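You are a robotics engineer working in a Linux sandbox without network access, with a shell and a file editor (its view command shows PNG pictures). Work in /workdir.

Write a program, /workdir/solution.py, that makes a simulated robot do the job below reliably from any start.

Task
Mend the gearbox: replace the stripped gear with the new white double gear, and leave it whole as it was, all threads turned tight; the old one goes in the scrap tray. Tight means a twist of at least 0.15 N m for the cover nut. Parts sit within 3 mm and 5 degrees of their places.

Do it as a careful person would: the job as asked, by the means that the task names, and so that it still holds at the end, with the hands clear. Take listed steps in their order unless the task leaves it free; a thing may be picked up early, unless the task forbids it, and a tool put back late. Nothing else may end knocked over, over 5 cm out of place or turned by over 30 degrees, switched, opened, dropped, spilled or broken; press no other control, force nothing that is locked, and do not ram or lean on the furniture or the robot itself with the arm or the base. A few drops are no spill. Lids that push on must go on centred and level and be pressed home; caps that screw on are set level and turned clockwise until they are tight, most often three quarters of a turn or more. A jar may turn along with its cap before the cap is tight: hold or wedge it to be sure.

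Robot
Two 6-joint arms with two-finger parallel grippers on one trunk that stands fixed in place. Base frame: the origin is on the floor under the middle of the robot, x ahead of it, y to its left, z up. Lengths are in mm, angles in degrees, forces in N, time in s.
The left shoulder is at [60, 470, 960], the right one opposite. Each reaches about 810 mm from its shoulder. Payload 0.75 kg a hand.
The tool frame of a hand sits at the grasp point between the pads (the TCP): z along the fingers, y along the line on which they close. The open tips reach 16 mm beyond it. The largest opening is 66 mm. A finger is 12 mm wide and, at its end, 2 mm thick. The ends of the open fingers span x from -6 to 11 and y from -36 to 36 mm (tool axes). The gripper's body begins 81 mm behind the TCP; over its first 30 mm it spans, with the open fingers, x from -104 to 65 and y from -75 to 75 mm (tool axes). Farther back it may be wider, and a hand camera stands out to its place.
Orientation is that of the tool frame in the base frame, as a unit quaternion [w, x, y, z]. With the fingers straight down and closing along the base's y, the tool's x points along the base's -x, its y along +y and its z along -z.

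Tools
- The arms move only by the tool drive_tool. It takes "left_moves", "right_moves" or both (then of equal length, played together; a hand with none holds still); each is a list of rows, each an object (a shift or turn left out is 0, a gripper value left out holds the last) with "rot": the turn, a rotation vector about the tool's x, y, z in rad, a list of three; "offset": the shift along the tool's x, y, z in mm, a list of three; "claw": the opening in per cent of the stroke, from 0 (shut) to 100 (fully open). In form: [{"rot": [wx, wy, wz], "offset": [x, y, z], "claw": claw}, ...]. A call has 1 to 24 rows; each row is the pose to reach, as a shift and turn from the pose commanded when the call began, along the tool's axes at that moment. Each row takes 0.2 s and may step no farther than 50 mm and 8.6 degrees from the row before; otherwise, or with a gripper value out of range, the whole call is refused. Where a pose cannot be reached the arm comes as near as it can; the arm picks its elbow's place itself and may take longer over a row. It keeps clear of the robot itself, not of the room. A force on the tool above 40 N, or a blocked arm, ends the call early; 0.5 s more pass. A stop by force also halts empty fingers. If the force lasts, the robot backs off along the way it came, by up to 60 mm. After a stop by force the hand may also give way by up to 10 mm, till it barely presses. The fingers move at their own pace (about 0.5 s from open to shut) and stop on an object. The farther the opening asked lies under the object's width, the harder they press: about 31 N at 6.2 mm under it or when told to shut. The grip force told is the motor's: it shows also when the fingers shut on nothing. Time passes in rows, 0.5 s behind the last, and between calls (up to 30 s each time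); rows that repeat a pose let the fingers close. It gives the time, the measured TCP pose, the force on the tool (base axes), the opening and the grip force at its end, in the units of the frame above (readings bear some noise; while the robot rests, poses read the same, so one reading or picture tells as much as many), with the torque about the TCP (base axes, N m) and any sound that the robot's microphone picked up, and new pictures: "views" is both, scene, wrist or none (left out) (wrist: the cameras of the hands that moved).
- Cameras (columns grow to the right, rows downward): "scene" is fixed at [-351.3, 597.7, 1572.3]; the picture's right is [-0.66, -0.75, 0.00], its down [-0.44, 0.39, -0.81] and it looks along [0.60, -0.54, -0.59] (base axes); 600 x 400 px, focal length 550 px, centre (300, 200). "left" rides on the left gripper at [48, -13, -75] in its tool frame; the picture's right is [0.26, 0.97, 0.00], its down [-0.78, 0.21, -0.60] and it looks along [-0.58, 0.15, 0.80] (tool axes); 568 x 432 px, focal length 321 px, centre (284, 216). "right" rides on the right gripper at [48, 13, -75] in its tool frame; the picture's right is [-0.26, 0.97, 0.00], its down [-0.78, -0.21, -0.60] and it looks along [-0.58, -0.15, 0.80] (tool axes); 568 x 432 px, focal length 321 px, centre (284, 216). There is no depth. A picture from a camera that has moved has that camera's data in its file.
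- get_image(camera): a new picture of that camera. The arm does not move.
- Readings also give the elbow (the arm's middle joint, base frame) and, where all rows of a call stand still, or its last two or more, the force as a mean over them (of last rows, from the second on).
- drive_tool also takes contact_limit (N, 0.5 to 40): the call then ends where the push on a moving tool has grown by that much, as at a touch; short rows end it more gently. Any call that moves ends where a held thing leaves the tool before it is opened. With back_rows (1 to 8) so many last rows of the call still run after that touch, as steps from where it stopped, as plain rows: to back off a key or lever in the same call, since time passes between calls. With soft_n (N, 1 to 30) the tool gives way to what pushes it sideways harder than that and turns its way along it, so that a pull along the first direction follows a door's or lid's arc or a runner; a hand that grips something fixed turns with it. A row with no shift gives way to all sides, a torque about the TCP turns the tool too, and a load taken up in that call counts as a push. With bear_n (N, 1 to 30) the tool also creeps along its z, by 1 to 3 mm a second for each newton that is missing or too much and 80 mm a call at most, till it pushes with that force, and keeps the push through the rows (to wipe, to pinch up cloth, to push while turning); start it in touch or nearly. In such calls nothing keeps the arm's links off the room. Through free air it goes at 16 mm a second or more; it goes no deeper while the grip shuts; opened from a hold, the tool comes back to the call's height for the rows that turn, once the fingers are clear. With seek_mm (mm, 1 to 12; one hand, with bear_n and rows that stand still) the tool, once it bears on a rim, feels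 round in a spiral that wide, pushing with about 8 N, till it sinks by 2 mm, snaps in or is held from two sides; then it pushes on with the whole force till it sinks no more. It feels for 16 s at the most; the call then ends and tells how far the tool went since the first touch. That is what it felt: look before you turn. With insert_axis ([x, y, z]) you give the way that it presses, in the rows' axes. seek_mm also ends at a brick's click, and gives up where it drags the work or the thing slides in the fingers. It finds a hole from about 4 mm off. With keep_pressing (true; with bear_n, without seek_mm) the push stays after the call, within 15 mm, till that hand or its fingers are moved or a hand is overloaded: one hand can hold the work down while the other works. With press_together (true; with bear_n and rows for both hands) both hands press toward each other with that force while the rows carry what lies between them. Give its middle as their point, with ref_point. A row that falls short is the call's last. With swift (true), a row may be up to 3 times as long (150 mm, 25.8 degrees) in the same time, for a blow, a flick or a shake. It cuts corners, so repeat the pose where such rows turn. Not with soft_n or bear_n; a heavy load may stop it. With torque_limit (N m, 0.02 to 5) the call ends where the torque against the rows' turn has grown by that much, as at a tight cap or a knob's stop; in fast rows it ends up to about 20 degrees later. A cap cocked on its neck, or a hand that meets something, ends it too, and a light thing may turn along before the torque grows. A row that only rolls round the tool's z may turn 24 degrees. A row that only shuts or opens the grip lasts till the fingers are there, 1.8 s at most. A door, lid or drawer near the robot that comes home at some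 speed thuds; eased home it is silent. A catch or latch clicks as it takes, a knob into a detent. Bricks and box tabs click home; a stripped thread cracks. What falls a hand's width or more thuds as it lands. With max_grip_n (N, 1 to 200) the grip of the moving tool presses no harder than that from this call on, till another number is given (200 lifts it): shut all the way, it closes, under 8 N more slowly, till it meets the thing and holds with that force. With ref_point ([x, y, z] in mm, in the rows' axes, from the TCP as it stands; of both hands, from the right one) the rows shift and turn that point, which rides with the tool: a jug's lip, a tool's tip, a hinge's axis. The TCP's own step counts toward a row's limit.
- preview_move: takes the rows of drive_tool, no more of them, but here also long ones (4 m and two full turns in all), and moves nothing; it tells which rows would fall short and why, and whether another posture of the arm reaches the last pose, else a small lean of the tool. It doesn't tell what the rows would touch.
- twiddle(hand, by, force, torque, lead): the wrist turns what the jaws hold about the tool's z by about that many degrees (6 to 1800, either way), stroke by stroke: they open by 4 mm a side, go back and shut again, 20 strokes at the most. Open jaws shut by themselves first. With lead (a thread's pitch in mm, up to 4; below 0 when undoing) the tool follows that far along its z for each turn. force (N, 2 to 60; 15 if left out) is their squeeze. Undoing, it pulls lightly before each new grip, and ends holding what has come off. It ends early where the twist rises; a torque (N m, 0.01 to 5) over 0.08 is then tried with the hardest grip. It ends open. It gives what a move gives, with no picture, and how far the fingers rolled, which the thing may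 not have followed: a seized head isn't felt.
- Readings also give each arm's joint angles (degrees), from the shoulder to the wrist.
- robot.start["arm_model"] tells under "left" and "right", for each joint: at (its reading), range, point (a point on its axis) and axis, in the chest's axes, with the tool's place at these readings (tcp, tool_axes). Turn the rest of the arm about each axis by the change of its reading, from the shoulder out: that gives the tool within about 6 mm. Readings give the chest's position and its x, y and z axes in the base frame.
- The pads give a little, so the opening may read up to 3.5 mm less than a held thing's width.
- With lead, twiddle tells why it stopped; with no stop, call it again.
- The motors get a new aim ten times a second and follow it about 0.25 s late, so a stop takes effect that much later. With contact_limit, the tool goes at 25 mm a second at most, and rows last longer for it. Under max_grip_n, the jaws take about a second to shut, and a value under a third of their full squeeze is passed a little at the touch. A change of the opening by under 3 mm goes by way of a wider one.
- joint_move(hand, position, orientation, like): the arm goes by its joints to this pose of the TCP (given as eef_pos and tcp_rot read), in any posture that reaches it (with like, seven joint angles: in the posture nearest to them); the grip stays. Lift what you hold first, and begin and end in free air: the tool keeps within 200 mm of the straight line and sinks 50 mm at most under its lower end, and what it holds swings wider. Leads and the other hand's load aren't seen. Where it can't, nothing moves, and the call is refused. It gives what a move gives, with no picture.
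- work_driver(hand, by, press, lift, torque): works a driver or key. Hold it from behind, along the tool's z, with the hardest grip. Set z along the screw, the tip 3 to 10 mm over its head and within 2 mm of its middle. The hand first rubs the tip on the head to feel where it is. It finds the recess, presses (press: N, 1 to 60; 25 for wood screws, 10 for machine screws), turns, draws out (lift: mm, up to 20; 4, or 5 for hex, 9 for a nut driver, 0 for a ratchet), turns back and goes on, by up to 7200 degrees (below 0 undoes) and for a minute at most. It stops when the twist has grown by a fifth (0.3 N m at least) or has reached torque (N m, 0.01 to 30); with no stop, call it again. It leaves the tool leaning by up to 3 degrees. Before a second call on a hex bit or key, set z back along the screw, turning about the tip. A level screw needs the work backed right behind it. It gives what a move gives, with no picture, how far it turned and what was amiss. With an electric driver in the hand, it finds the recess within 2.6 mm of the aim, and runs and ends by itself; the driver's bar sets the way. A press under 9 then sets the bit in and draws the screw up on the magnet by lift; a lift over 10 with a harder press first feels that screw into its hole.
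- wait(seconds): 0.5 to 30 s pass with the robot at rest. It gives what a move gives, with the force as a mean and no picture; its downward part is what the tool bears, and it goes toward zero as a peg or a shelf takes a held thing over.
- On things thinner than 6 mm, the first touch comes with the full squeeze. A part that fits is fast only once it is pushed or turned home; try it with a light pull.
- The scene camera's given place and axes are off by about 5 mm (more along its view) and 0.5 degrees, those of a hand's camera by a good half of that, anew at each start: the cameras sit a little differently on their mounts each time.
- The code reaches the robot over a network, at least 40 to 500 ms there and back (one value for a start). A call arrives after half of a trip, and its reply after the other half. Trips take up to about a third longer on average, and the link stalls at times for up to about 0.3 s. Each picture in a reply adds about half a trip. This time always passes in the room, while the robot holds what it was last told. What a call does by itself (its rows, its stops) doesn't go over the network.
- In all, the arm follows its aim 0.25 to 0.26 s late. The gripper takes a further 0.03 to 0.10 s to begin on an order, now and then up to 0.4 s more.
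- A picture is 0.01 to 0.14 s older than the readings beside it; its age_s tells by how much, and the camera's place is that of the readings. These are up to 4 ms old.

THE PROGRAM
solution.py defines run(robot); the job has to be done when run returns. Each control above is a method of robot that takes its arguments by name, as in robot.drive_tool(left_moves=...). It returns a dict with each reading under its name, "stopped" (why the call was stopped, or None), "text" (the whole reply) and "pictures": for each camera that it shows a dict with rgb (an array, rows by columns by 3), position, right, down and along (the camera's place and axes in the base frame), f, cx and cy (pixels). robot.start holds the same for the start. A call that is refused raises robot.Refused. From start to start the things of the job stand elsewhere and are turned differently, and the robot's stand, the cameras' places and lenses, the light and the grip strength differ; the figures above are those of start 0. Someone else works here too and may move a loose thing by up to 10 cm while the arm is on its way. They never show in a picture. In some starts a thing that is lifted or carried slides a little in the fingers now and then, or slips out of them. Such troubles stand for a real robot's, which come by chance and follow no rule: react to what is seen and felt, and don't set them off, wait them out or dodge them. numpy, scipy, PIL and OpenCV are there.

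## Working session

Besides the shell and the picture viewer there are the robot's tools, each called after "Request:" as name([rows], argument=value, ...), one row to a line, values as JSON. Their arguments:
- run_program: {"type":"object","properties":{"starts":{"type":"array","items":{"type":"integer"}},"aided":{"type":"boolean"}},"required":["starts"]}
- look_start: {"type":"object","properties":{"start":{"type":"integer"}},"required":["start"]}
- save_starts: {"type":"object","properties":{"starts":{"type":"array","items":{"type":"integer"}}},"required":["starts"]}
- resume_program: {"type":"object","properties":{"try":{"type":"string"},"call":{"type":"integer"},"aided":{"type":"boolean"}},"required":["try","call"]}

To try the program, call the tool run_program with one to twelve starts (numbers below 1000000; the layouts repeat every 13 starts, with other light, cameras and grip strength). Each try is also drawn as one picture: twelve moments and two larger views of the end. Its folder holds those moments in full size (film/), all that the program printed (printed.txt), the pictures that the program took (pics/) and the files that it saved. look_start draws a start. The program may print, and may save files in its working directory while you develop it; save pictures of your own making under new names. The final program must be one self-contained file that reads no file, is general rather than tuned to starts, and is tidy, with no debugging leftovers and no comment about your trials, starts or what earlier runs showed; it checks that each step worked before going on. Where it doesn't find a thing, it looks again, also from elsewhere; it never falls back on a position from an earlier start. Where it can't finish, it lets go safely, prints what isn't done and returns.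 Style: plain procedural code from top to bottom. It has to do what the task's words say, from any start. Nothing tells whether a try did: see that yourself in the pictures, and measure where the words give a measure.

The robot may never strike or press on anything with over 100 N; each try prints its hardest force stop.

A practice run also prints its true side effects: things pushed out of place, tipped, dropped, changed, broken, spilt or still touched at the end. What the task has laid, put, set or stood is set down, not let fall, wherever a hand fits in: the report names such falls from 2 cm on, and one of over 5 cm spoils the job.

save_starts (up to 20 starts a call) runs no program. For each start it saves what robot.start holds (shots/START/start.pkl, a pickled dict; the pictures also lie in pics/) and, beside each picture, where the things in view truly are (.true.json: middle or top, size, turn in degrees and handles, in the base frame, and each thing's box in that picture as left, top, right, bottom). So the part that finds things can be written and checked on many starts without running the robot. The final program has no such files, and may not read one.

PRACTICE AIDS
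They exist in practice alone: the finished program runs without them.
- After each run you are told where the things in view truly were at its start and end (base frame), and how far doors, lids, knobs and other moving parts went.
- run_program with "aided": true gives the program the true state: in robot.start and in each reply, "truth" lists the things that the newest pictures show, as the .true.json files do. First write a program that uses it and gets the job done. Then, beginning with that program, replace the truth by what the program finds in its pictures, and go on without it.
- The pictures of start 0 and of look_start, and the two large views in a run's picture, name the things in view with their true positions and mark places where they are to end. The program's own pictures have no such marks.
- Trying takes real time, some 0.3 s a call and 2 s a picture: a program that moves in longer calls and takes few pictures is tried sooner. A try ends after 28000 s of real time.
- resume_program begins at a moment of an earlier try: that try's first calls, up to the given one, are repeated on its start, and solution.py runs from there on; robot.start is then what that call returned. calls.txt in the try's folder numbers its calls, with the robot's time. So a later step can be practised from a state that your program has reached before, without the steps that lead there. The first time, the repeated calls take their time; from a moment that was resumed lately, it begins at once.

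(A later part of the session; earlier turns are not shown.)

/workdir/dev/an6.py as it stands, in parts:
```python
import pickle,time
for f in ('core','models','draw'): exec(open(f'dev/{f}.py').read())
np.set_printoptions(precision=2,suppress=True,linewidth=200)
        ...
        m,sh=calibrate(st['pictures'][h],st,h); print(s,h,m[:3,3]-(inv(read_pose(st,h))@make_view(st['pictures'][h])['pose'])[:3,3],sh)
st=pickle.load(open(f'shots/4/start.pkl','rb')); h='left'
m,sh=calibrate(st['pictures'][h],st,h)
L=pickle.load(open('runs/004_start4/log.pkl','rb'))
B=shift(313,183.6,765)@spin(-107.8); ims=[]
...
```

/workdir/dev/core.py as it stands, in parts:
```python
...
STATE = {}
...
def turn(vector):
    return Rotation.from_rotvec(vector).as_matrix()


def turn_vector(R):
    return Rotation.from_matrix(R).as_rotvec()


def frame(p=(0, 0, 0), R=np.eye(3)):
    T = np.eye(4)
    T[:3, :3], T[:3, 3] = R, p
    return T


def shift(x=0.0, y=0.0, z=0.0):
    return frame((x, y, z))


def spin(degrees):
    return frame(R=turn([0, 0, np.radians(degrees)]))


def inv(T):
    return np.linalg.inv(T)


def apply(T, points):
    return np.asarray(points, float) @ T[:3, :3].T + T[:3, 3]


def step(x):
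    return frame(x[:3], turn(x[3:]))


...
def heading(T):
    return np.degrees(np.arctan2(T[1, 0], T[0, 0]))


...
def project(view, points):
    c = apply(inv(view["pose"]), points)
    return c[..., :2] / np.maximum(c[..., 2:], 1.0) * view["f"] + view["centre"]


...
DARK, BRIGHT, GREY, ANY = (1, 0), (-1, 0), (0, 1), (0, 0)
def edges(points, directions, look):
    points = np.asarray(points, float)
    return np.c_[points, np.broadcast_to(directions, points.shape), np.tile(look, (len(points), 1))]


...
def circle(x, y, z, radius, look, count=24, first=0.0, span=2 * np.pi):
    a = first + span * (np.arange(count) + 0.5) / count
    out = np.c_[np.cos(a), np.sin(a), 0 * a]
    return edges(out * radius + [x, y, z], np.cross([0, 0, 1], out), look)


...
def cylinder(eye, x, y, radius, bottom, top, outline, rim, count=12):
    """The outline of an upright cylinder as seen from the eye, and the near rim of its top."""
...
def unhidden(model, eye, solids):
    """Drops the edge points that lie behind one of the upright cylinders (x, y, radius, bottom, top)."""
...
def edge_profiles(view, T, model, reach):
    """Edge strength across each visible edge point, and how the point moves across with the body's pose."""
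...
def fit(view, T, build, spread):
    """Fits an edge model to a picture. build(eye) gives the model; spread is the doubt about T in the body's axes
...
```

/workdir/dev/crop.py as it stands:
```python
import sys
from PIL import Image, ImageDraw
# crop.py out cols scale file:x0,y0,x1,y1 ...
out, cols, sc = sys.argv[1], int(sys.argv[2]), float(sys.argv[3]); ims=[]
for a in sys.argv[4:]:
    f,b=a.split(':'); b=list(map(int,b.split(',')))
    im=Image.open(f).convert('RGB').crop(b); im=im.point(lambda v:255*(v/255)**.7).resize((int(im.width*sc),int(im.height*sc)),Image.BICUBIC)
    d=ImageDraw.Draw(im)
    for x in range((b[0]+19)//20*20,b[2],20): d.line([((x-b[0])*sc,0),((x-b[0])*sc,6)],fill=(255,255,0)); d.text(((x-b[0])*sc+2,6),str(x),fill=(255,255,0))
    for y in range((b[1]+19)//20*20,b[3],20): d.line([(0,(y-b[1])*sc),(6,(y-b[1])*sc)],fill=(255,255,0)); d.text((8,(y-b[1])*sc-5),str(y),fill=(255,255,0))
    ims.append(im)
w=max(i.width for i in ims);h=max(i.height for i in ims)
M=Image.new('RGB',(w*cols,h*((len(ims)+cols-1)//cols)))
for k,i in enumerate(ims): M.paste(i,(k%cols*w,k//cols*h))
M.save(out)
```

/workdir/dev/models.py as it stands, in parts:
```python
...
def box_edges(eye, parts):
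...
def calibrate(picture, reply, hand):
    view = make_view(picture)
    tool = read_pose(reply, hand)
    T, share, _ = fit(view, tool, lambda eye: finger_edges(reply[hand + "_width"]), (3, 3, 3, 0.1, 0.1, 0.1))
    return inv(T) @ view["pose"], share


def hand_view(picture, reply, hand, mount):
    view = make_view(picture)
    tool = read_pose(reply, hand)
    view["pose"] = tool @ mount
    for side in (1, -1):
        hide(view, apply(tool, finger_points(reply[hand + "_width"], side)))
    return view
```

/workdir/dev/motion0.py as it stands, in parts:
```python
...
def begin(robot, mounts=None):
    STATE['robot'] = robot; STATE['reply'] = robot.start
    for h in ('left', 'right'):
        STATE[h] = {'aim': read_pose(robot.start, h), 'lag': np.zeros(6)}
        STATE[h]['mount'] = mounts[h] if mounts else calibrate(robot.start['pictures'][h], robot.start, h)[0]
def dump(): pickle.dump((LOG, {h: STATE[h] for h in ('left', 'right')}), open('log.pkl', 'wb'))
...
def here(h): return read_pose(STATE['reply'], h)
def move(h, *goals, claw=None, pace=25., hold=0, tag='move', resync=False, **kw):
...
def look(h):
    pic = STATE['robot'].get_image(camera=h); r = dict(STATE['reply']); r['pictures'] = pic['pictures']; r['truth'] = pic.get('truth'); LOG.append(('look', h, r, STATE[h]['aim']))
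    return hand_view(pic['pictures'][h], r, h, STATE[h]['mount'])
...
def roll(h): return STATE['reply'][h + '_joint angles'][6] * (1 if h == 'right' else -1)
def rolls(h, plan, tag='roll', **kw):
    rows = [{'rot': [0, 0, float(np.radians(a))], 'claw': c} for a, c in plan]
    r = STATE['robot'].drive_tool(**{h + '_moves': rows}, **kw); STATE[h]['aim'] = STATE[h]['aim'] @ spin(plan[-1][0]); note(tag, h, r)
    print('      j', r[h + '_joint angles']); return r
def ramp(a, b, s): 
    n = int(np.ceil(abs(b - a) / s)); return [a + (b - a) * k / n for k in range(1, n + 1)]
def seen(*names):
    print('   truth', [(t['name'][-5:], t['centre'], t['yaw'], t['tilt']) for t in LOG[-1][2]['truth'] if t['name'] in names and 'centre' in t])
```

View /workdir/pics/m.png

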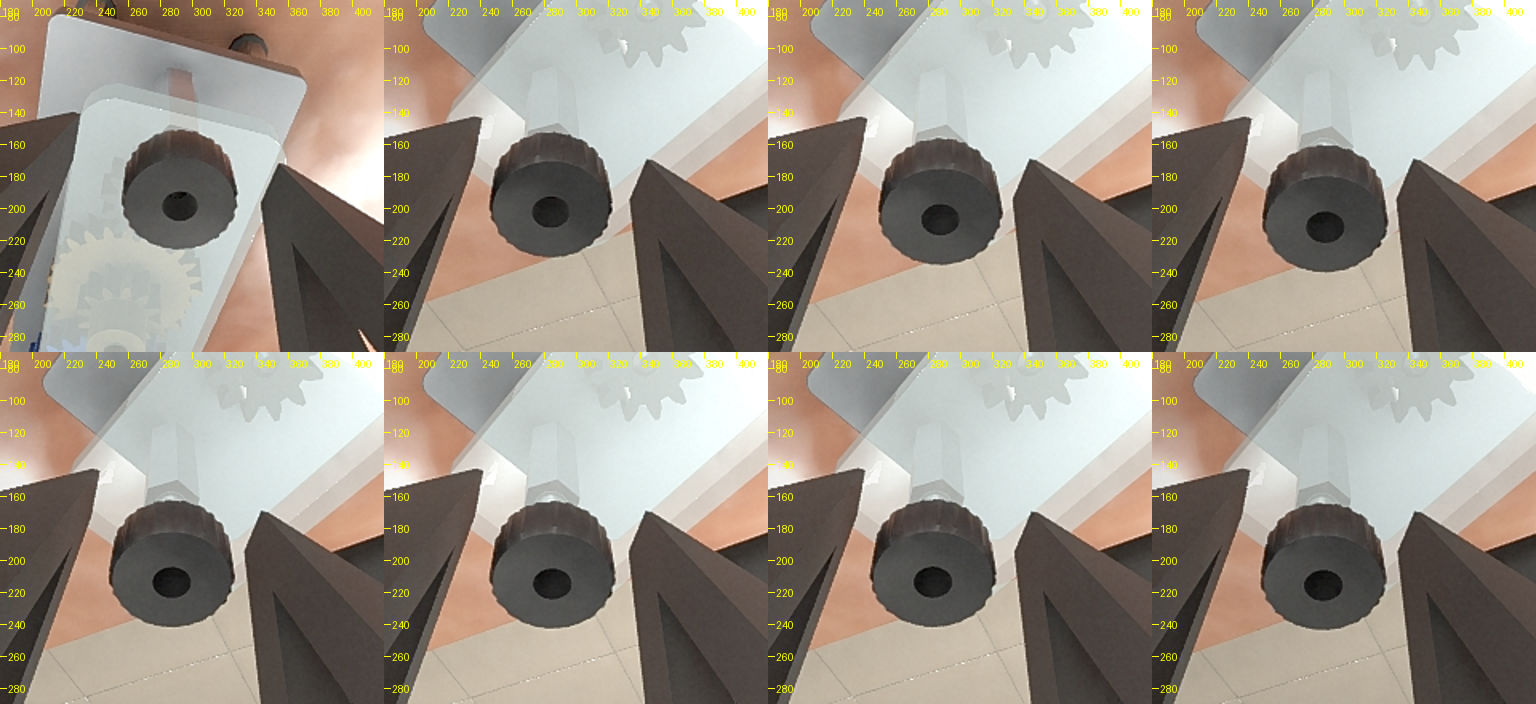

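```bash
cd /workdir
cat >> dev/motion0.py <<'E'
def resume(robot, run):
    log, st = pickle.load(open(f'/workdir/runs/{run}/log.pkl', 'rb'))
    STATE.update(st); STATE['robot'] = robot
    r = robot.start
    for tag, h, x, aim in log:
        if x['time_s'] <= r['time_s'] + 0.01: STATE[h]['aim'] = aim; STATE['reply'] = x
    print('resumed at', r.get('time_s'), STATE['reply']['time_s'], [k for k in r][:6])
E
cat > dev/ex7.py <<'E'
def run(robot):
  try:
    resume(robot, '010_start1'); h = 'left'
    B = shift(335.65, 24.77, 767.11) @ frame(R=turn(np.radians([-1.21, .86, 0]))) @ spin(-68.4)
    parts = {('nut', 76), 'cover', 'middle', 'blue'}
    rolls(h, [(a, 50) for a in ramp(0, -roll(h) - 55.7 + 68.4 - 0, 23.9)])
    move(h, STATE[h]['aim'], claw=0, hold=2); look(h)
    seat = STATE[h]['aim']
    move(h, shift(z=50) @ seat); look(h); seen('gearbox frame', 'cover nut')
    move(h, shift(1.5, 1.5, 10) @ seat, pace=12); look(h); seen('gearbox frame', 'cover nut')
    r = move(h, STATE[h]['aim'], hold=2, bear_n=5, seek_mm=5, resync=True); look(h); seen('gearbox frame', 'cover nut')
    move(h, STATE[h]['aim'], claw=50, hold=1); look(h); seen('gearbox frame', 'cover nut')
    rolls(h, [(a, 50) for a in ramp(0, -165 - roll(h), 23.9)])
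    for k in range(9):
        r = rolls(h, [(0, 0)] * 2 + [(a, 0) for a in ramp(0, 330, 23.9)], torque_limit=0.2)
        if r['stopped']:
            look(h); seen('gearbox frame', 'cover nut'); break
        rolls(h, [(0, 50)] + [(a, 50) for a in ramp(0, -330, 23.9)])
        look(h); seen('gearbox frame', 'cover nut')
    STATE[h]['aim'] = here(h)
    for k in range(8):
        rolls(h, [(5, 0)] * 3); look(h); seen('gearbox frame', 'cover nut')
  finally: dump()
E
cat dev/core.py dev/models.py dev/motion0.py dev/ex7.py > solution.py; tail -3 runs/010_start1/calls.txt
```

```text
41 94.8 s drive_tool
42 98.2 s drive_tool
43 98.2 s get_image
```

Request:
resume_program(try="010_start1", call=43, aided=true)

```text
start 1: the program ran to its end; ended at 133 s after 30 calls; force stops 0; side effects: gb cover is still touched; gb nut0 is still touched; picture: runs/011_start1/film.png
truly, at the start (base frame, mm): gearbox frame middle [338.0, 27.0, 769.0], turned -68.0 degrees; pinion middle [321.0, 68.0, 772.0], turned -68.0 degrees; white double gear middle [353.0, -154.0, 737.0], turned -25.0 degrees; blue gear middle [350.0, -3.0, 789.0], turned -68.0 degrees; gearbox cover middle [338.0, 27.0, 806.0], turned -68.0 degrees; cover nut middle [309.0, 97.0, 817.0], turned -68.0 degrees; cover nut middle [366.0, -44.0, 817.0], turned -68.0 degrees; stripped gear middle [336.0, 33.0, 783.0], turned -68.0 degrees; scrap tray top [402.0, 241.0, 724.0], turned -83.0 degrees; insulated screwdriver middle [494.0, -133.0, 726.0], turned 180.0 degrees; scrap tray middle [402.0, 241.0, 734.0], turned -83.0 degrees; short link middle [539.0, -141.0, 728.0], turned -110.0 degrees; circuit board middle [520.0, -290.0, 726.0], turned -85.0 degrees; test probe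 middle [504.0, 240.0, 726.0], turned -90.0 degrees; printed wheel middle [522.0, 348.0, 760.0], turned to 0.0 degrees (shut 0.0, open 360.0); long link middle [547.0, 30.0, 728.0], turned -82.0 degrees
truly, at the end (base frame, mm): gearbox frame middle [321.0, 22.0, 770.0], turned -81.0 degrees; pinion middle [314.0, 65.0, 772.0], turned -82.0 degrees; white double gear middle [353.0, -154.0, 737.0], turned -25.0 degrees; blue gear middle [326.0, -10.0, 790.0], turned -81.0 degrees; gearbox cover middle [320.0, 22.0, 807.0], turned -81.0 degrees; cover nut middle [308.0, 97.0, 823.0], turned 63.0 degrees; cover nut middle [332.0, -53.0, 818.0], turned -81.0 degrees; stripped gear middle [321.0, 28.0, 784.0], turned -81.0 degrees; scrap tray top [402.0, 241.0, 724.0], turned -83.0 degrees; scrap tray middle [402.0, 241.0, 734.0], turned -83.0 degrees; test probe middle [504.0, 240.0, 726.0], turned -90.0 degrees; long link middle [547.0, 30.0, 728.0], turned -82.0 degrees; insulated screwdriver middle [494.0, -133.0, 726.0], turned 180.0 degrees; red meter lead middle [590.0, 85.0, 726.0]; printed wheel middle [522.0, 348.0, 760.0], turned to 0.0 degrees (shut 0.0, open 360.0); short link middle [539.0, -141.0, 728.0], turned -110.0 degrees
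truly, parts that move: printed wheel turns from 0 (shut) to 360 (open) degrees: 0 at the start, 0 to 0 on the way, 0 at the end
46.0, 817.0], -73.0, 0)]
 15 roll     l t=124 [308.6 100.2 827.7] off [ 0.1  0.  -0.1] [-0.1   0.12  1.09] F [-0.9, 1.1, -0.2] 0.05 w 19.5 25.2  
      j [55.2, 28.4, 0.0, 95.8, 2.3, 55.3, 115.7]
   truth [('frame', [332.0, 27.0, 769.0], -73.0, 0), ('r nut', [309.0, 100.0, 823.0], 96.0, 0), ('r nut', [354.0, -46.0, 817.0], -73.0, 0)]
 17 roll     l t=125 [308.6 100.2 827.7] off [ 0.1  0.  -0.1] [-0.24  0.08  1.57] F [2.0, -2.0, 0.0] 0.11 w 19.5 25.0  
      j [55.2, 28.4, 0.0, 95.8, 2.3, 55.2, 111.0]
   truth [('frame', [332.0, 27.0, 769.0], -73.0, 0), ('r nut', [309.0, 100.0, 823.0], 92.0, 0), ('r nut', [354.0, -46.0, 817.0], -73.0, 0)]
 19 roll     l t=126 [308.7 100.1 827.7] off [ 0.2 -0.1 -0.1] [-0.13  0.05  1.65] F [1.9, -2.1, 0.5] 0.15 w 19.5 25.4  
      j [55.2, 28.4, 0.0, 95.8, 2.4, 55.2, 106.1]
   truth [('frame', [332.0, 27.0, 769.0], -73.0, 0), ('r nut', [309.0, 100.0, 823.0], 87.0, 0), ('r nut', [354.0, -46.0, 817.0], -73.0, 0)]
 21 roll     l t=128 [308.7 100.1 827.7] off [ 0.2 -0.1 -0.1] [-0.23  0.18  1.62] F [2.3, -2.9, 0.0] 0.19 w 19.5 25.1  
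      j [55.2, 28.4, 0.0, 95.8, 2.5, 55.2, 101.1]
   truth [('frame', [332.0, 27.0, 769.0], -73.0, 0), ('r nut', [309.0, 100.0, 823.0], 82.0, 0), ('r nut', [354.0, -46.0, 817.0], -73.0, 0)]
 23 roll     l t=129 [308.7 100.  827.7] off [ 0.2 -0.2 -0.1] [-0.32  0.32  1.94] F [2.9, -2.8, 1.3] 0.23 w 19.5 25.0  
      j [55.1, 28.3, 0.0, 95.8, 2.6, 55.2, 96.2]
   truth [('frame', [332.0, 27.0, 769.0], -73.0, 0), ('r nut', [309.0, 100.0, 823.0], 78.0, 0), ('r nut', [354.0, -46.0, 817.0], -73.0, 0)]
 25 roll     l t=130 [308.6  99.3 828. ] off [ 0.1 -0.9  0.2] [-0.51  0.07  2.15] F [5.0, -6.4, 1.1] 0.21 w 19.5 25.1  
      j [55.2, 28.3, 0.0, 95.8, 2.6, 55.0, 91.5]
   truth [('frame', [329.0, 25.0, 769.0], -75.0, 0), ('r nut', [309.0, 99.0, 823.0], 73.0, 0), ('r nut', [349.0, -48.0, 817.0], -75.0, 0)]
 27 roll     l t=132 [308.6  98.4 827.8] off [ 0.1 -1.8  0. ] [-0.82  0.17  1.64] F [4.3, -6.3, 2.4] 0.11 w 19.5 24.7  
      j [55.2, 28.3, 0.0, 95.8, 2.9, 54.8, 85.7]
   truth [('frame', [325.0, 23.0, 769.0], -78.0, 0), ('r nut', [309.0, 98.0, 823.0], 67.0, 0), ('r nut', [341.0, -51.0, 818.0], -78.0, 0)]
 29 roll     l t=133 [307.9  97.7 828.1] off [-0.6 -2.5  0.3] [-0.82  0.02  2.14] F [1.8, -5.1, -0.3] 0.29 w 19.5 25.6  
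      j [55.3, 28.3, 0.0, 95.8, 2.8, 54.7, 81.5]
   truth [('frame', [321.0, 22.0, 770.0], -81.0, 0), ('r nut', [308.0, 97.0, 823.0], 63.0, 1), ('r nut', [332.0, -53.0, 818.0], -81.0, 0)]
```

```bash
cd /workdir; grep -v '^      j' runs/011_start1/printed.txt | cut -c1-420 | head -18; cd runs/011_start1/pics; python3 /workdir/dev/crop.py /workdir/pics/m.png 4 1.5 $(ls 0*_left.png | sed -n '1p;2p;3p;4p;5p;6p;7p;14p' | sed 's/$/:160,20,420,300/')
```

```text
resumed at 98.2 98.2 ['stopped', 'text', 'time_s', 'left_eef_pos', 'left_tcp_rot', 'left_wrist_force']
  1 roll     l t=100 [306.5  99.  828.3] off [ 0.68  0.48 -0.17] [ 0.26 -0.14 -0.72] F [1.4, -0.9, 0.6] 0.01 w 32.8 0.0  
  2 move     l t=102 [307.   99.2 828.2] off [ 1.18  0.68 -0.27] [ 0.3  -0.3   0.11] F [0.6, -1.7, 0.5] -0.03 w 19.6 24.9  
  4 move     l t=103 [304.  103.1 864.1] off [ -1.82   4.58 -14.37] [1.51 0.68 0.09] F [0.1, 0.4, -3.0] -0.01 w 19.6 24.9  
   truth [('frame', [339.0, 29.0, 769.0], -66.0, 0), ('r nut', [306.0, 103.0, 860.0], 140.0, 2), ('r nut', [369.0, -41.0, 817.0], -66.0, 0)]
  6 move     l t=105 [308.8  98.  845.2] off [ 1.48 -2.02  6.73] [-0.59 -0.8   0.28] F [0.0, -1.1, 2.6] 0.01 w 19.6 24.8  
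   truth [('frame', [339.0, 29.0, 769.0], -66.0, 0), ('r nut', [310.0, 97.0, 840.0], 140.0, 1), ('r nut', [369.0, -41.0, 817.0], -66.0, 0)]
  8 move     l t=116 [307.5  99.7 827.8] off [  0.18  -0.32 -10.67] [-0.69 -0.32  0.22] F [1.8, -2.0, 5.7] 0.04 w 19.6 24.3 stopped in row 3 (left hand): it sank and bears again, or is held from two sides; the commanded pose is now the measured one ['the left tool went since the first touch: [-1.7, 2.2, -1.9]', 'stopped in row 3 (left hand): it sank and bears again, or is held from two sides; the commanded pose is no
   truth [('frame', [340.0, 29.0, 769.0], -66.0, 0), ('r nut', [309.0, 99.0, 823.0], 143.0, 0), ('r nut', [371.0, -40.0, 817.0], -66.0, 0)]
 10 move     l t=118 [307.2  98.8 828. ] off [-0.3 -0.9  0.2] [-0.16 -0.03  0.  ] F [1.7, -3.3, 1.3] 0.06 w 32.6 0.1  
   truth [('frame', [340.0, 29.0, 769.0], -66.0, 0), ('r nut', [309.0, 99.0, 823.0], 145.0, 0), ('r nut', [371.0, -40.0, 817.0], -66.0, 0)]
 12 roll     l t=120 [307.3  99.3 827.9] off [-0.2 -0.4  0.1] [-0.15 -0.02 -0.86] F [0.1, 0.7, 0.2] 0.01 w 32.6 0.0  
 13 roll     l t=122 [308.5 100.2 827.8] off [1.  0.5 0. ] [ -1.44  -1.87 -75.11] F [-0.6, 0.4, -0.1] -0.06 w 19.5 25.0 stopped in row 6 (left hand): the torque grew by the amount asked; the commanded pose is now the measured one ['stopped in row 6 (left hand): the torque grew by the amount asked; the commanded pose is now the measured one']
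   truth [('frame', [332.0, 27.0, 769.0], -73.0, 0), ('r nut', [309.0, 100.0, 823.0], 100.0, 0), ('r nut', [354.0, -46.0, 817.0], -73.0, 0)]
 15 roll     l t=124 [308.6 100.2 827.7] off [ 0.1  0.  -0.1] [-0.1   0.12  1.09] F [-0.9, 1.1, -0.2] 0.05 w 19.5 25.2  
   truth [('frame', [332.0, 27.0, 769.0], -73.0, 0), ('r nut', [309.0, 100.0, 823.0], 96.0, 0), ('r nut', [354.0, -46.0, 817.0], -73.0, 0)]
 17 roll     l t=125 [308.6 100.2 827.7] off [ 0.1  0.  -0.1] [-0.24  0.08  1.57] F [2.0, -2.0, 0.0] 0.11 w 19.5 25.0  
   truth [('frame', [332.0, 27.0, 769.0], -73.0, 0), ('r nut', [309.0, 100.0, 823.0], 92.0, 0), ('r nut', [354.0, -46.0, 817.0], -73.0, 0)]
```

View /workdir/pics/m.png

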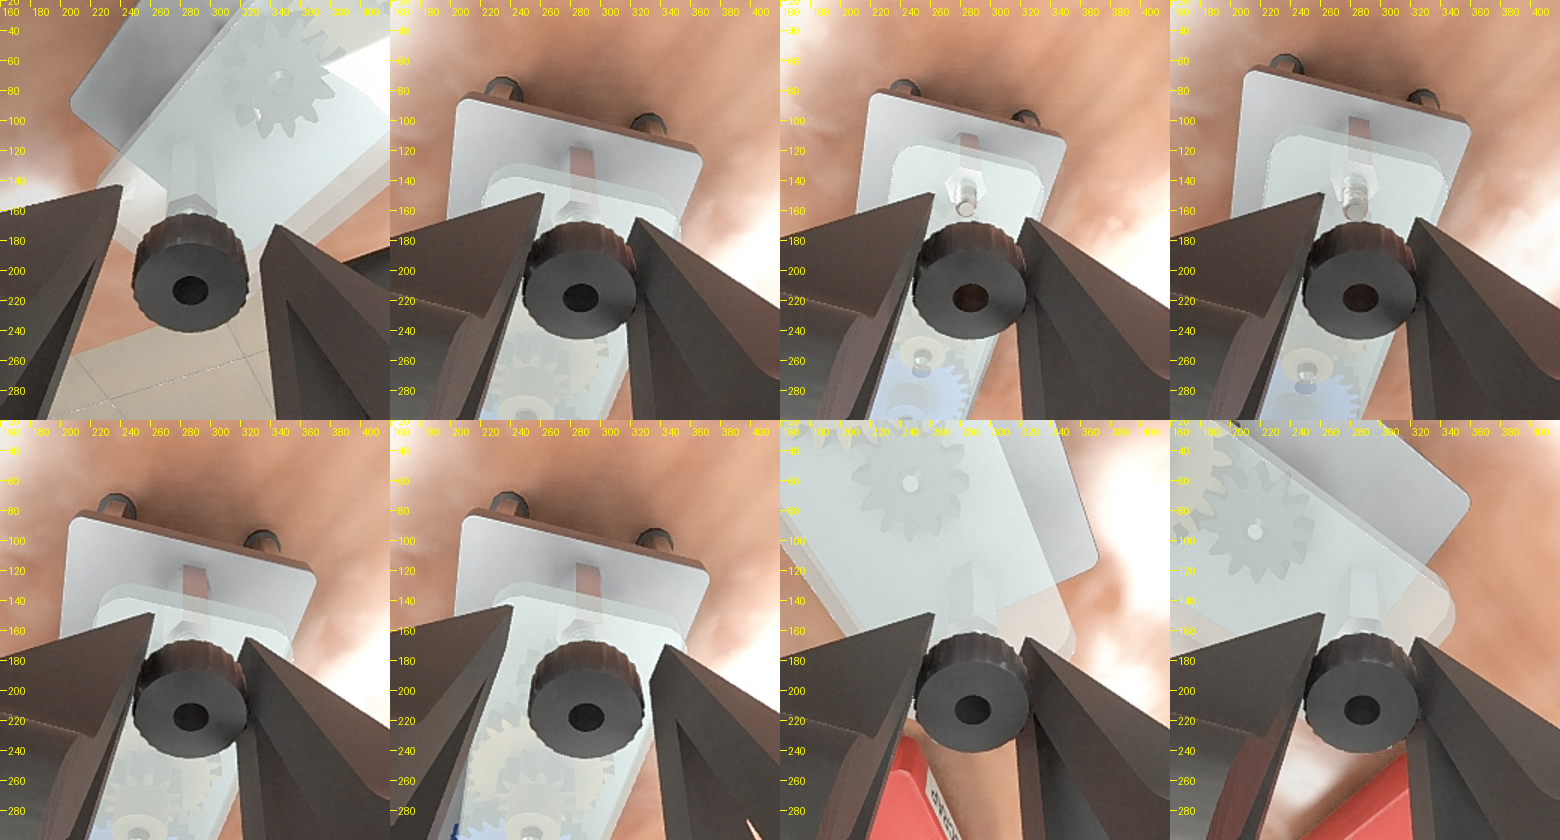

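```bash
cd /workdir; cat > dev/ba.py <<'E'
from scipy.optimize import least_squares
def bundle(items, params, build, free, rounds=4, fixed_pose=False):
    """items: list of (view, T, extra). build(eye, p, extra) -> (model, solids) with a constant number of rows for given eye"""
    params=dict(params); Ts=[it[1] for it in items]
    for rnd in range(rounds):
        obs=[]
        for (v,_,ex),T in zip(items,Ts):
            eye=apply(inv(T),v['pose'][:3,3]); m,sol=build(eye,params,ex); m=np.c_[m,np.arange(len(m))]
            off,st,sl,mm=edge_profiles(v,T,unhidden(m,eye,sol),4)
            inner=st[:,1:-1]; peaks=(inner>=st[:,:-2])&(inner>st[:,2:]); bend=np.minimum(st[:,:-2]-2*inner+st[:,2:],-1e-9)
            pl=off[1:-1]+.25*np.clip((st[:,:-2]-st[:,2:])/bend,-2,2)
            w=peaks*inner**2/(inner**2+.05**2)*np.exp(-.5*(pl/(2.5 if rnd<2 else 1.5))**2); k=w.argmax(1); i=np.arange(len(k))
            at=project(v,apply(T,mm[:,:3])); al=project(v,apply(T,mm[:,:3]+.5*mm[:,3:6]))-at; al/=np.linalg.norm(al,axis=1)[:,None]; ac=np.c_[-al[:,1],al[:,0]]
            idx=mm[:,-1].astype(int); Jp=[]
            for n in free:
                p2=dict(params); p2[n]+=1e-3; m2=build(eye,p2,ex)[0]
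                Jp.append(((project(v,apply(T,m2[idx,:3]))-at)*ac).sum(1)/1e-3 if len(m2)==len(m) else np.zeros(len(idx)))
            obs.append((sl,np.array(Jp).T,pl[i,k],w[i,k]))
        H=np.eye(len(free))*1e-2; g=np.zeros(len(free)); pri=np.diag([.01]*3+[100]*3)
        for sl,Jp,r,w in obs:
            A=np.linalg.inv(sl.T*w@sl+pri); Bm=Jp.T*w@sl
            H+=Jp.T*w@Jp-Bm@A@Bm.T; g+=Jp.T*w@r-Bm@A@(sl.T*w@r)
        d=np.linalg.solve(H,g)
        for n,x in zip(free,d): params[n]+=x
        for j,(sl,Jp,r,w) in enumerate(obs): Ts[j]=Ts[j]@step(np.linalg.solve(sl.T*w@sl+pri,sl.T*w@(r-Jp@d)))
        print(rnd,{n:round(float(params[n]),2) for n in free},'w',np.mean([o[3].mean() for o in obs]).round(3))
    print('sd',np.sqrt(np.diag(np.linalg.inv(H))).round(2))
    return params,Ts
E
cat > dev/an7.py <<'E'
import pickle,time
for f in ('core','models','draw','ba'): exec(open(f'dev/{f}.py').read())
np.set_printoptions(precision=2,suppress=True,linewidth=200)
items=[]; P={('nut',76),('nut',-76),'cover','middle','blue'}
st=pickle.load(open(f'shots/4/start.pkl','rb')); h='left'; m,sh=calibrate(st['pictures'][h],st,h)
B4=shift(316,183,763)@spin(-110); B1=shift(335,24,767)@spin(-68.4)
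for tag,r,S in pickle.load(open('runs/004_start4/log.pkl','rb')):
    if h in r['pictures']: items.append([hand_view(r['pictures'][h],r,h,m),B4,None])
for run,B in (('010_start4',B4),('010_start1',B1)):
    L,S=pickle.load(open(f'runs/{run}/log.pkl','rb'))
    for tag,h,r,aim in L[:7]:
        if tag=='look': items.append([hand_view(r['pictures'][h],r,h,S[h]['mount']),B,None])
for it in items: it[1]=fit(it[0],it[1],lambda e:box_edges(e,P),(6,6,4,3,3,3))[0]
def fixed_line(a,b,look,n):
    a,b=np.array(a,float),np.array(b,float); return edges(a+np.outer((np.arange(n)+.5)/n,b-a),(b-a)/np.linalg.norm(b-a),look)
def rect(hx,hy,z,c,look):
    x,y=hx-c,hy-c
    return np.vstack([fixed_line((hx,-y,z),(hx,y,z),look,16),fixed_line((x,hy,z),(-x,hy,z),look,50),fixed_line((-hx,y,z),(-hx,-y,z),look,16),fixed_line((-x,-hy,z),(x,-hy,z),look,50)])
def build(eye,p,ex):
    m=[rect(p['px'],p['py'],0,4,GREY),rect(p['cx'],p['cy'],p['cz'],8,ANY)]; sol=[(-44,0,14,1,13),(-6,0,28,1,11),(32,0,28,12,22)]
    for x in (76,-76):
        m+=[cylinder(eye,x,0,p['nr'],p['nb'],p['nt'],DARK,BRIGHT,16),circle(x,0,p['nt'],p['bore'],DARK,10)]; sol+=[(x,0,4.5,0,37),(x,0,10.2,p['nb'],p['nt'])]
    m+=[circle(-6,0,p['hz'],p['hr'],ANY),circle(32,0,p['hz'],p['hr'],ANY)]
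    return np.vstack(m),sol
p=dict(px=88,py=36,cx=88,cy=22,cz=45,nr=10.8,nb=49,nt=59,bore=3.4,hz=36,hr=8.2)
p,Ts=bundle(items,p,build,list(p),6)
for it,T in zip(items,Ts): print(T[:3,3],np.degrees(turn_vector(T[:3,:3]@spin(-heading(T))[:3,:3]))[:2],round(heading(T),2))
E
python3 dev/an7.py
```

```text
0 {'px': 88.19, 'py': 36.11, 'cx': 87.95, 'cy': 22.05, 'cz': 44.6, 'nr': 10.49, 'nb': 48.39, 'nt': 58.74, 'bore': 3.1, 'hz': 35.59, 'hr': 8.82} w 0.829
1 {'px': 88.21, 'py': 36.13, 'cx': 87.95, 'cy': 22.09, 'cz': 44.54, 'nr': 10.46, 'nb': 48.27, 'nt': 58.74, 'bore': 3.1, 'hz': 35.66, 'hr': 8.89} w 0.849
2 {'px': 88.22, 'py': 36.12, 'cx': 87.95, 'cy': 22.07, 'cz': 44.52, 'nr': 10.45, 'nb': 48.33, 'nt': 58.71, 'bore': 3.1, 'hz': 35.62, 'hr': 8.9} w 0.815
3 {'px': 88.21, 'py': 36.12, 'cx': 87.95, 'cy': 22.06, 'cz': 44.5, 'nr': 10.45, 'nb': 48.35, 'nt': 58.68, 'bore': 3.1, 'hz': 35.59, 'hr': 8.9} w 0.816
4 {'px': 88.2, 'py': 36.11, 'cx': 87.94, 'cy': 22.06, 'cz': 44.49, 'nr': 10.45, 'nb': 48.36, 'nt': 58.65, 'bore': 3.1, 'hz': 35.57, 'hr': 8.9} w 0.815
5 {'px': 88.19, 'py': 36.1, 'cx': 87.94, 'cy': 22.05, 'cz': 44.47, 'nr': 10.45, 'nb': 48.34, 'nt': 58.62, 'bore': 3.1, 'hz': 35.53, 'hr': 8.9} w 0.815
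sd [0.07 0.04 0.05 0.02 0.12 0.02 0.14 0.13 0.04 0.13 0.03]
[322.26 181.89 764.07] [ 0.78 -2.97] -109.83
[320.39 182.13 763.02] [ 0.53 -3.48] -109.88
[317.84 181.13 762.81] [ 0.38 -2.86] -110.31
[318.38 181.06 763.57] [ 0.41 -2.34] -110.62
[317.28 181.35 763.83] [ 0.84 -2.02] -110.64
[317.04 181.01 764.3 ] [ 0.72 -1.94] -110.66
[317.21 181.55 763.94] [ 1.8  -2.32] -110.3
[307.99 183.71 764.42] [-0.16 -0.45] -111.84
[315.57 185.53 760.5 ] [ 1.12 -2.22] -110.22
[313.36 182.63 762.26] [ 0.77 -2.09] -110.55
[311.95 181.69 762.31] [ 0.59 -1.97] -110.7
[332.97  23.62 767.91] [-1.2   1.03] -68.6
[334.68  24.26 767.88] [-1.29  0.95] -68.43
[335.55  24.75 767.54] [-1.28  0.98] -68.39
```

```bash
cd /workdir; ls; ls dev runs; cat dev/core.py
```

```text
dev
pics
runs
shots
show_truth.py
solution.py
start0
dev:
an1.py
an2.py
an3.py
an4.py
an5.py
an6.py
an7.py
ba.py
core.py
crop.py
draw.py
ex1.py
ex2.py
ex3.py
ex4.py
ex5.py
ex6.py
ex7.py
kin.py
lib0.py
models.py
mont.py
motion0.py

runs:
002_start1
003_start0
004_start4
005_start4
006_start4
008_start4
009_start4
010_start1
010_start4
011_start1
import cv2
import numpy as np
from scipy.ndimage import gaussian_filter, gaussian_filter1d, map_coordinates
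from scipy.spatial.transform import Rotation

TABLE = 720.0
DOWN = np.diag([-1.0, 1.0, -1.0])
STATE = {}


# ---------------------------------------------------------------- geometry

def turn(vector):
    return Rotation.from_rotvec(vector).as_matrix()


def turn_vector(R):
    return Rotation.from_matrix(R).as_rotvec()


def frame(p=(0, 0, 0), R=np.eye(3)):
    T = np.eye(4)
    T[:3, :3], T[:3, 3] = R, p
    return T


def shift(x=0.0, y=0.0, z=0.0):
    return frame((x, y, z))


def spin(degrees):
    return frame(R=turn([0, 0, np.radians(degrees)]))


def inv(T):
    return np.linalg.inv(T)


def apply(T, points):
    return np.asarray(points, float) @ T[:3, :3].T + T[:3, 3]


def step(x):
    return frame(x[:3], turn(x[3:]))


def unstep(T):
    return np.r_[T[:3, 3], turn_vector(T[:3, :3])]


def heading(T):
    return np.degrees(np.arctan2(T[1, 0], T[0, 0]))


def wrap(degrees, period=360.0):
    return (degrees + period / 2) % period - period / 2


def read_pose(reply, hand):
    w, x, y, z = reply[hand + "_tcp_rot"]
    return frame(reply[hand + "_eef_pos"], Rotation.from_quat([x, y, z, w]).as_matrix())


# ---------------------------------------------------------------- pictures

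def make_view(picture):
    axes = np.array([picture["right"], picture["down"], picture["along"]]).T
    rgb = np.asarray(picture["rgb"], float)
    smooth = gaussian_filter(rgb, (0.6, 0.6, 0))
    return {"pose": frame(picture["position"], Rotation.from_matrix(axes).as_matrix()),
            "f": picture["f"], "centre": np.array([picture["cx"], picture["cy"]]) - 0.5, "rgb": smooth,
            "light": np.log(smooth.mean(2) + 25),
            "red": 2.5 * (smooth[..., 0] - smooth[..., 2]) / (smooth[..., 0] + smooth[..., 2] + 40),
            "free": np.ones(rgb.shape[:2], np.uint8)}


def project(view, points):
    c = apply(inv(view["pose"]), points)
    return c[..., :2] / np.maximum(c[..., 2:], 1.0) * view["f"] + view["centre"]


def sample(image, pixels, outside=0.0):
    return map_coordinates(image, [pixels[..., 1], pixels[..., 0]], order=1, cval=outside, output=float)


def finger_points(width, side):
    shape = np.array([[9, 0, 16], [-1.4, 0, 16], [8.3, 2.2, 16], [-1.4, 2, 16], [17, 0, -40], [-18, 0, -40],
                      [20, 25, -40], [-18, 25, -40], [20, 0, -58], [-26, 0, -58], [22, 34, -58], [-26, 34, -58.0]])
    return (shape + [0, width / 2, 0]) * [1, side, 1]


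def hide(view, points, margin=3):
    hull = cv2.convexHull(np.clip(project(view, points), -3000, 3000).astype(np.int32))
    cv2.fillConvexPoly(view["free"], hull, 0)
    cv2.polylines(view["free"], [hull], True, 0, 2 * margin)


# ---------------------------------------------------------------- edge models
# An edge point is a row: place (3), direction (3; the body lies to its left seen from above), how much
# lighter and how much redder the outside is expected to be (0, 0: any contrast).

DARK, BRIGHT, GREY, ANY = (1, 0), (-1, 0), (0, 1), (0, 0)


def edges(points, directions, look):
    points = np.asarray(points, float)
    return np.c_[points, np.broadcast_to(directions, points.shape), np.tile(look, (len(points), 1))]


def line(a, b, look, spacing=3.0):
    a, b = np.array(a, float), np.array(b, float)
    length = np.linalg.norm(b - a)
    count = max(2, int(length / spacing))
    return edges(a + np.outer((np.arange(count) + 0.5) / count, b - a), (b - a) / length, look)


def circle(x, y, z, radius, look, count=24, first=0.0, span=2 * np.pi):
    a = first + span * (np.arange(count) + 0.5) / count
    out = np.c_[np.cos(a), np.sin(a), 0 * a]
    return edges(out * radius + [x, y, z], np.cross([0, 0, 1], out), look)


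def rectangle(half_x, half_y, z, corner, look):
    x, y = half_x - corner, half_y - corner
    return np.vstack([line((half_x, -y, z), (half_x, y, z), look), line((x, half_y, z), (-x, half_y, z), look),
                      line((-half_x, y, z), (-half_x, -y, z), look), line((-x, -half_y, z), (x, -half_y, z), look)])


def cylinder(eye, x, y, radius, bottom, top, outline, rim, count=12):
    """The outline of an upright cylinder as seen from the eye, and the near rim of its top."""
    toward = np.arctan2(eye[1] - y, eye[0] - x)
    half = np.arccos(min(1.0, radius / np.hypot(eye[0] - x, eye[1] - y)))
    parts = [circle(x, y, top, radius, outline, count, toward + half, 2 * np.pi - 2 * half)]
    if half > 0.5:
        parts += [circle(x, y, top, radius, rim, count, toward - half, 2 * half),
                  circle(x, y, bottom, radius, outline, count, toward - half, 2 * half)]
        for side, (a, b) in ((1, (bottom, top)), (-1, (top, bottom))):
            u, v = x + radius * np.cos(toward + side * half), y + radius * np.sin(toward + side * half)
            parts.append(line((u, v, a), (u, v, b), outline))
    return np.vstack(parts)


def unhidden(model, eye, solids):
    """Drops the edge points that lie behind one of the upright cylinders (x, y, radius, bottom, top)."""
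    P = model[:, :3]
    keep = np.ones(len(P), bool)
    for x, y, radius, bottom, top in solids:
        for z in np.linspace(bottom, top, int((top - bottom) / 2) + 2):
            hit = P[:, :2] + (eye[:2] - P[:, :2]) * ((z - P[:, 2]) / (eye[2] - P[:, 2]))[:, None]
            keep &= (P[:, 2] > z - 0.5) | (np.hypot(hit[:, 0] - x, hit[:, 1] - y) > radius)
    return model[keep]


def edge_profiles(view, T, model, reach):
    """Edge strength across each visible edge point, and how the point moves across with the body's pose."""
    P = model[:, :3]
    at = project(view, apply(T, P))
    along = project(view, apply(T, P + 0.5 * model[:, 3:6])) - at
    length = np.linalg.norm(along, axis=1)
    seen = (sample(view["free"], at) > 0.9) & (length > 0.3 * np.median(length))
    model, P, at, along = model[seen], P[seen], at[seen], along[seen] / length[seen, None]
    across = np.c_[-along[:, 1], along[:, 0]]
    offsets = np.arange(-reach, reach + 0.01, 0.5)
    spots = at[:, None] + np.arange(-reach - 1, reach + 1.01, 0.5)[:, None] * across[:, None]
    rise = []
    for name in ("light", "red"):
        value = sum(sample(view[name], spots + k * along[:, None]) for k in (-1, 0, 1)) / 3
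        rise.append(value[:, 4:] - value[:, :-4])
    free = sample(view["free"], spots) > 0.9
    look = model[:, 6:8]
    strength = np.where(look.any(1)[:, None], look[:, :1] * rise[0] + look[:, 1:] * rise[1], np.hypot(*rise))
    strength = np.maximum(strength, 0) * (free[:, 4:] & free[:, :-4])
    size = [0.1] * 3 + [0.001] * 3
    slopes = [((project(view, apply(T @ step(np.eye(6)[k] * size[k]), P)) - at) * across).sum(1) / size[k]
              for k in range(6)]
    return offsets, strength, np.array(slopes).T, model


def fit(view, T, build, spread):
    """Fits an edge model to a picture. build(eye) gives the model; spread is the doubt about T in the body's axes
    (mm and degrees). Returns the pose, the share of the visible points that lie on an edge, and their number."""
    sigma = np.r_[spread[:3], np.radians(spread[3:])]
    guess = T
    scale = view["f"] / np.linalg.norm(T[:3, 3] - view["pose"][:3, 3])
    reach = int(np.clip(2.5 * scale * max(spread[:2]) + 4, 6, 45))
    offsets, strength, slopes, model = edge_profiles(view, T, build(apply(inv(T), view["pose"][:3, 3])), reach)
    if len(slopes) < 12:
        return T, 0.0, 0
    gain = gaussian_filter1d(strength / (strength + 0.08), 1.5, axis=1)
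    gain -= gain.mean(1, keepdims=True)
    random = np.random.default_rng(0)
    tries = random.normal(size=(3000, 6)) * sigma
    for _ in range(7):
        index = np.clip(np.rint(2 * (tries @ slopes.T + reach)).astype(int), 0, len(offsets) - 1)
        score = gain[np.arange(len(slopes)), index].sum(1) - 0.5 * ((tries / sigma) ** 2).sum(1)
        best = tries[np.argsort(-score)[:40]]
        mixed = best[random.integers(40, size=(3, 1000))]
        tries = np.vstack([best, mixed[0] + 0.5 * (mixed[1] - mixed[2])])
    T = T @ step(best[0])
    for tolerance in (2.5, 1.8, 1.2, 1.0):
        offsets, strength, slopes, model = edge_profiles(view, T, build(apply(inv(T), view["pose"][:3, 3])), 5)
        if len(slopes) < 12:
            return guess, 0.0, 0
        inner = strength[:, 1:-1]
        peaks = (inner >= strength[:, :-2]) & (inner > strength[:, 2:])
        bend = np.minimum(strength[:, :-2] - 2 * inner + strength[:, 2:], -1e-9)
        places = offsets[1:-1] + 0.25 * np.clip((strength[:, :-2] - strength[:, 2:]) / bend, -2, 2)
        worth = peaks * inner ** 2 / (inner ** 2 + 0.05 ** 2)
        x, before = np.zeros(6), unstep(inv(guess) @ T)
        for _ in range(5):
            weight = worth * np.exp(-0.5 * ((places - (slopes @ x)[:, None]) / tolerance) ** 2)
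            pick = np.arange(len(slopes)), weight.argmax(1)
            weighted = slopes.T * weight[pick] / 0.8 ** 2
            x = np.linalg.solve(weighted @ slopes + np.diag(sigma ** -2.0), weighted @ places[pick] - before / sigma ** 2)
        T = T @ step(x)
    STATE["last_fit"] = (model, weight[pick], np.linalg.inv(weighted @ slopes + np.diag(sigma ** -2.0)))
    return T, float(weight[pick].mean()), len(slopes)
```

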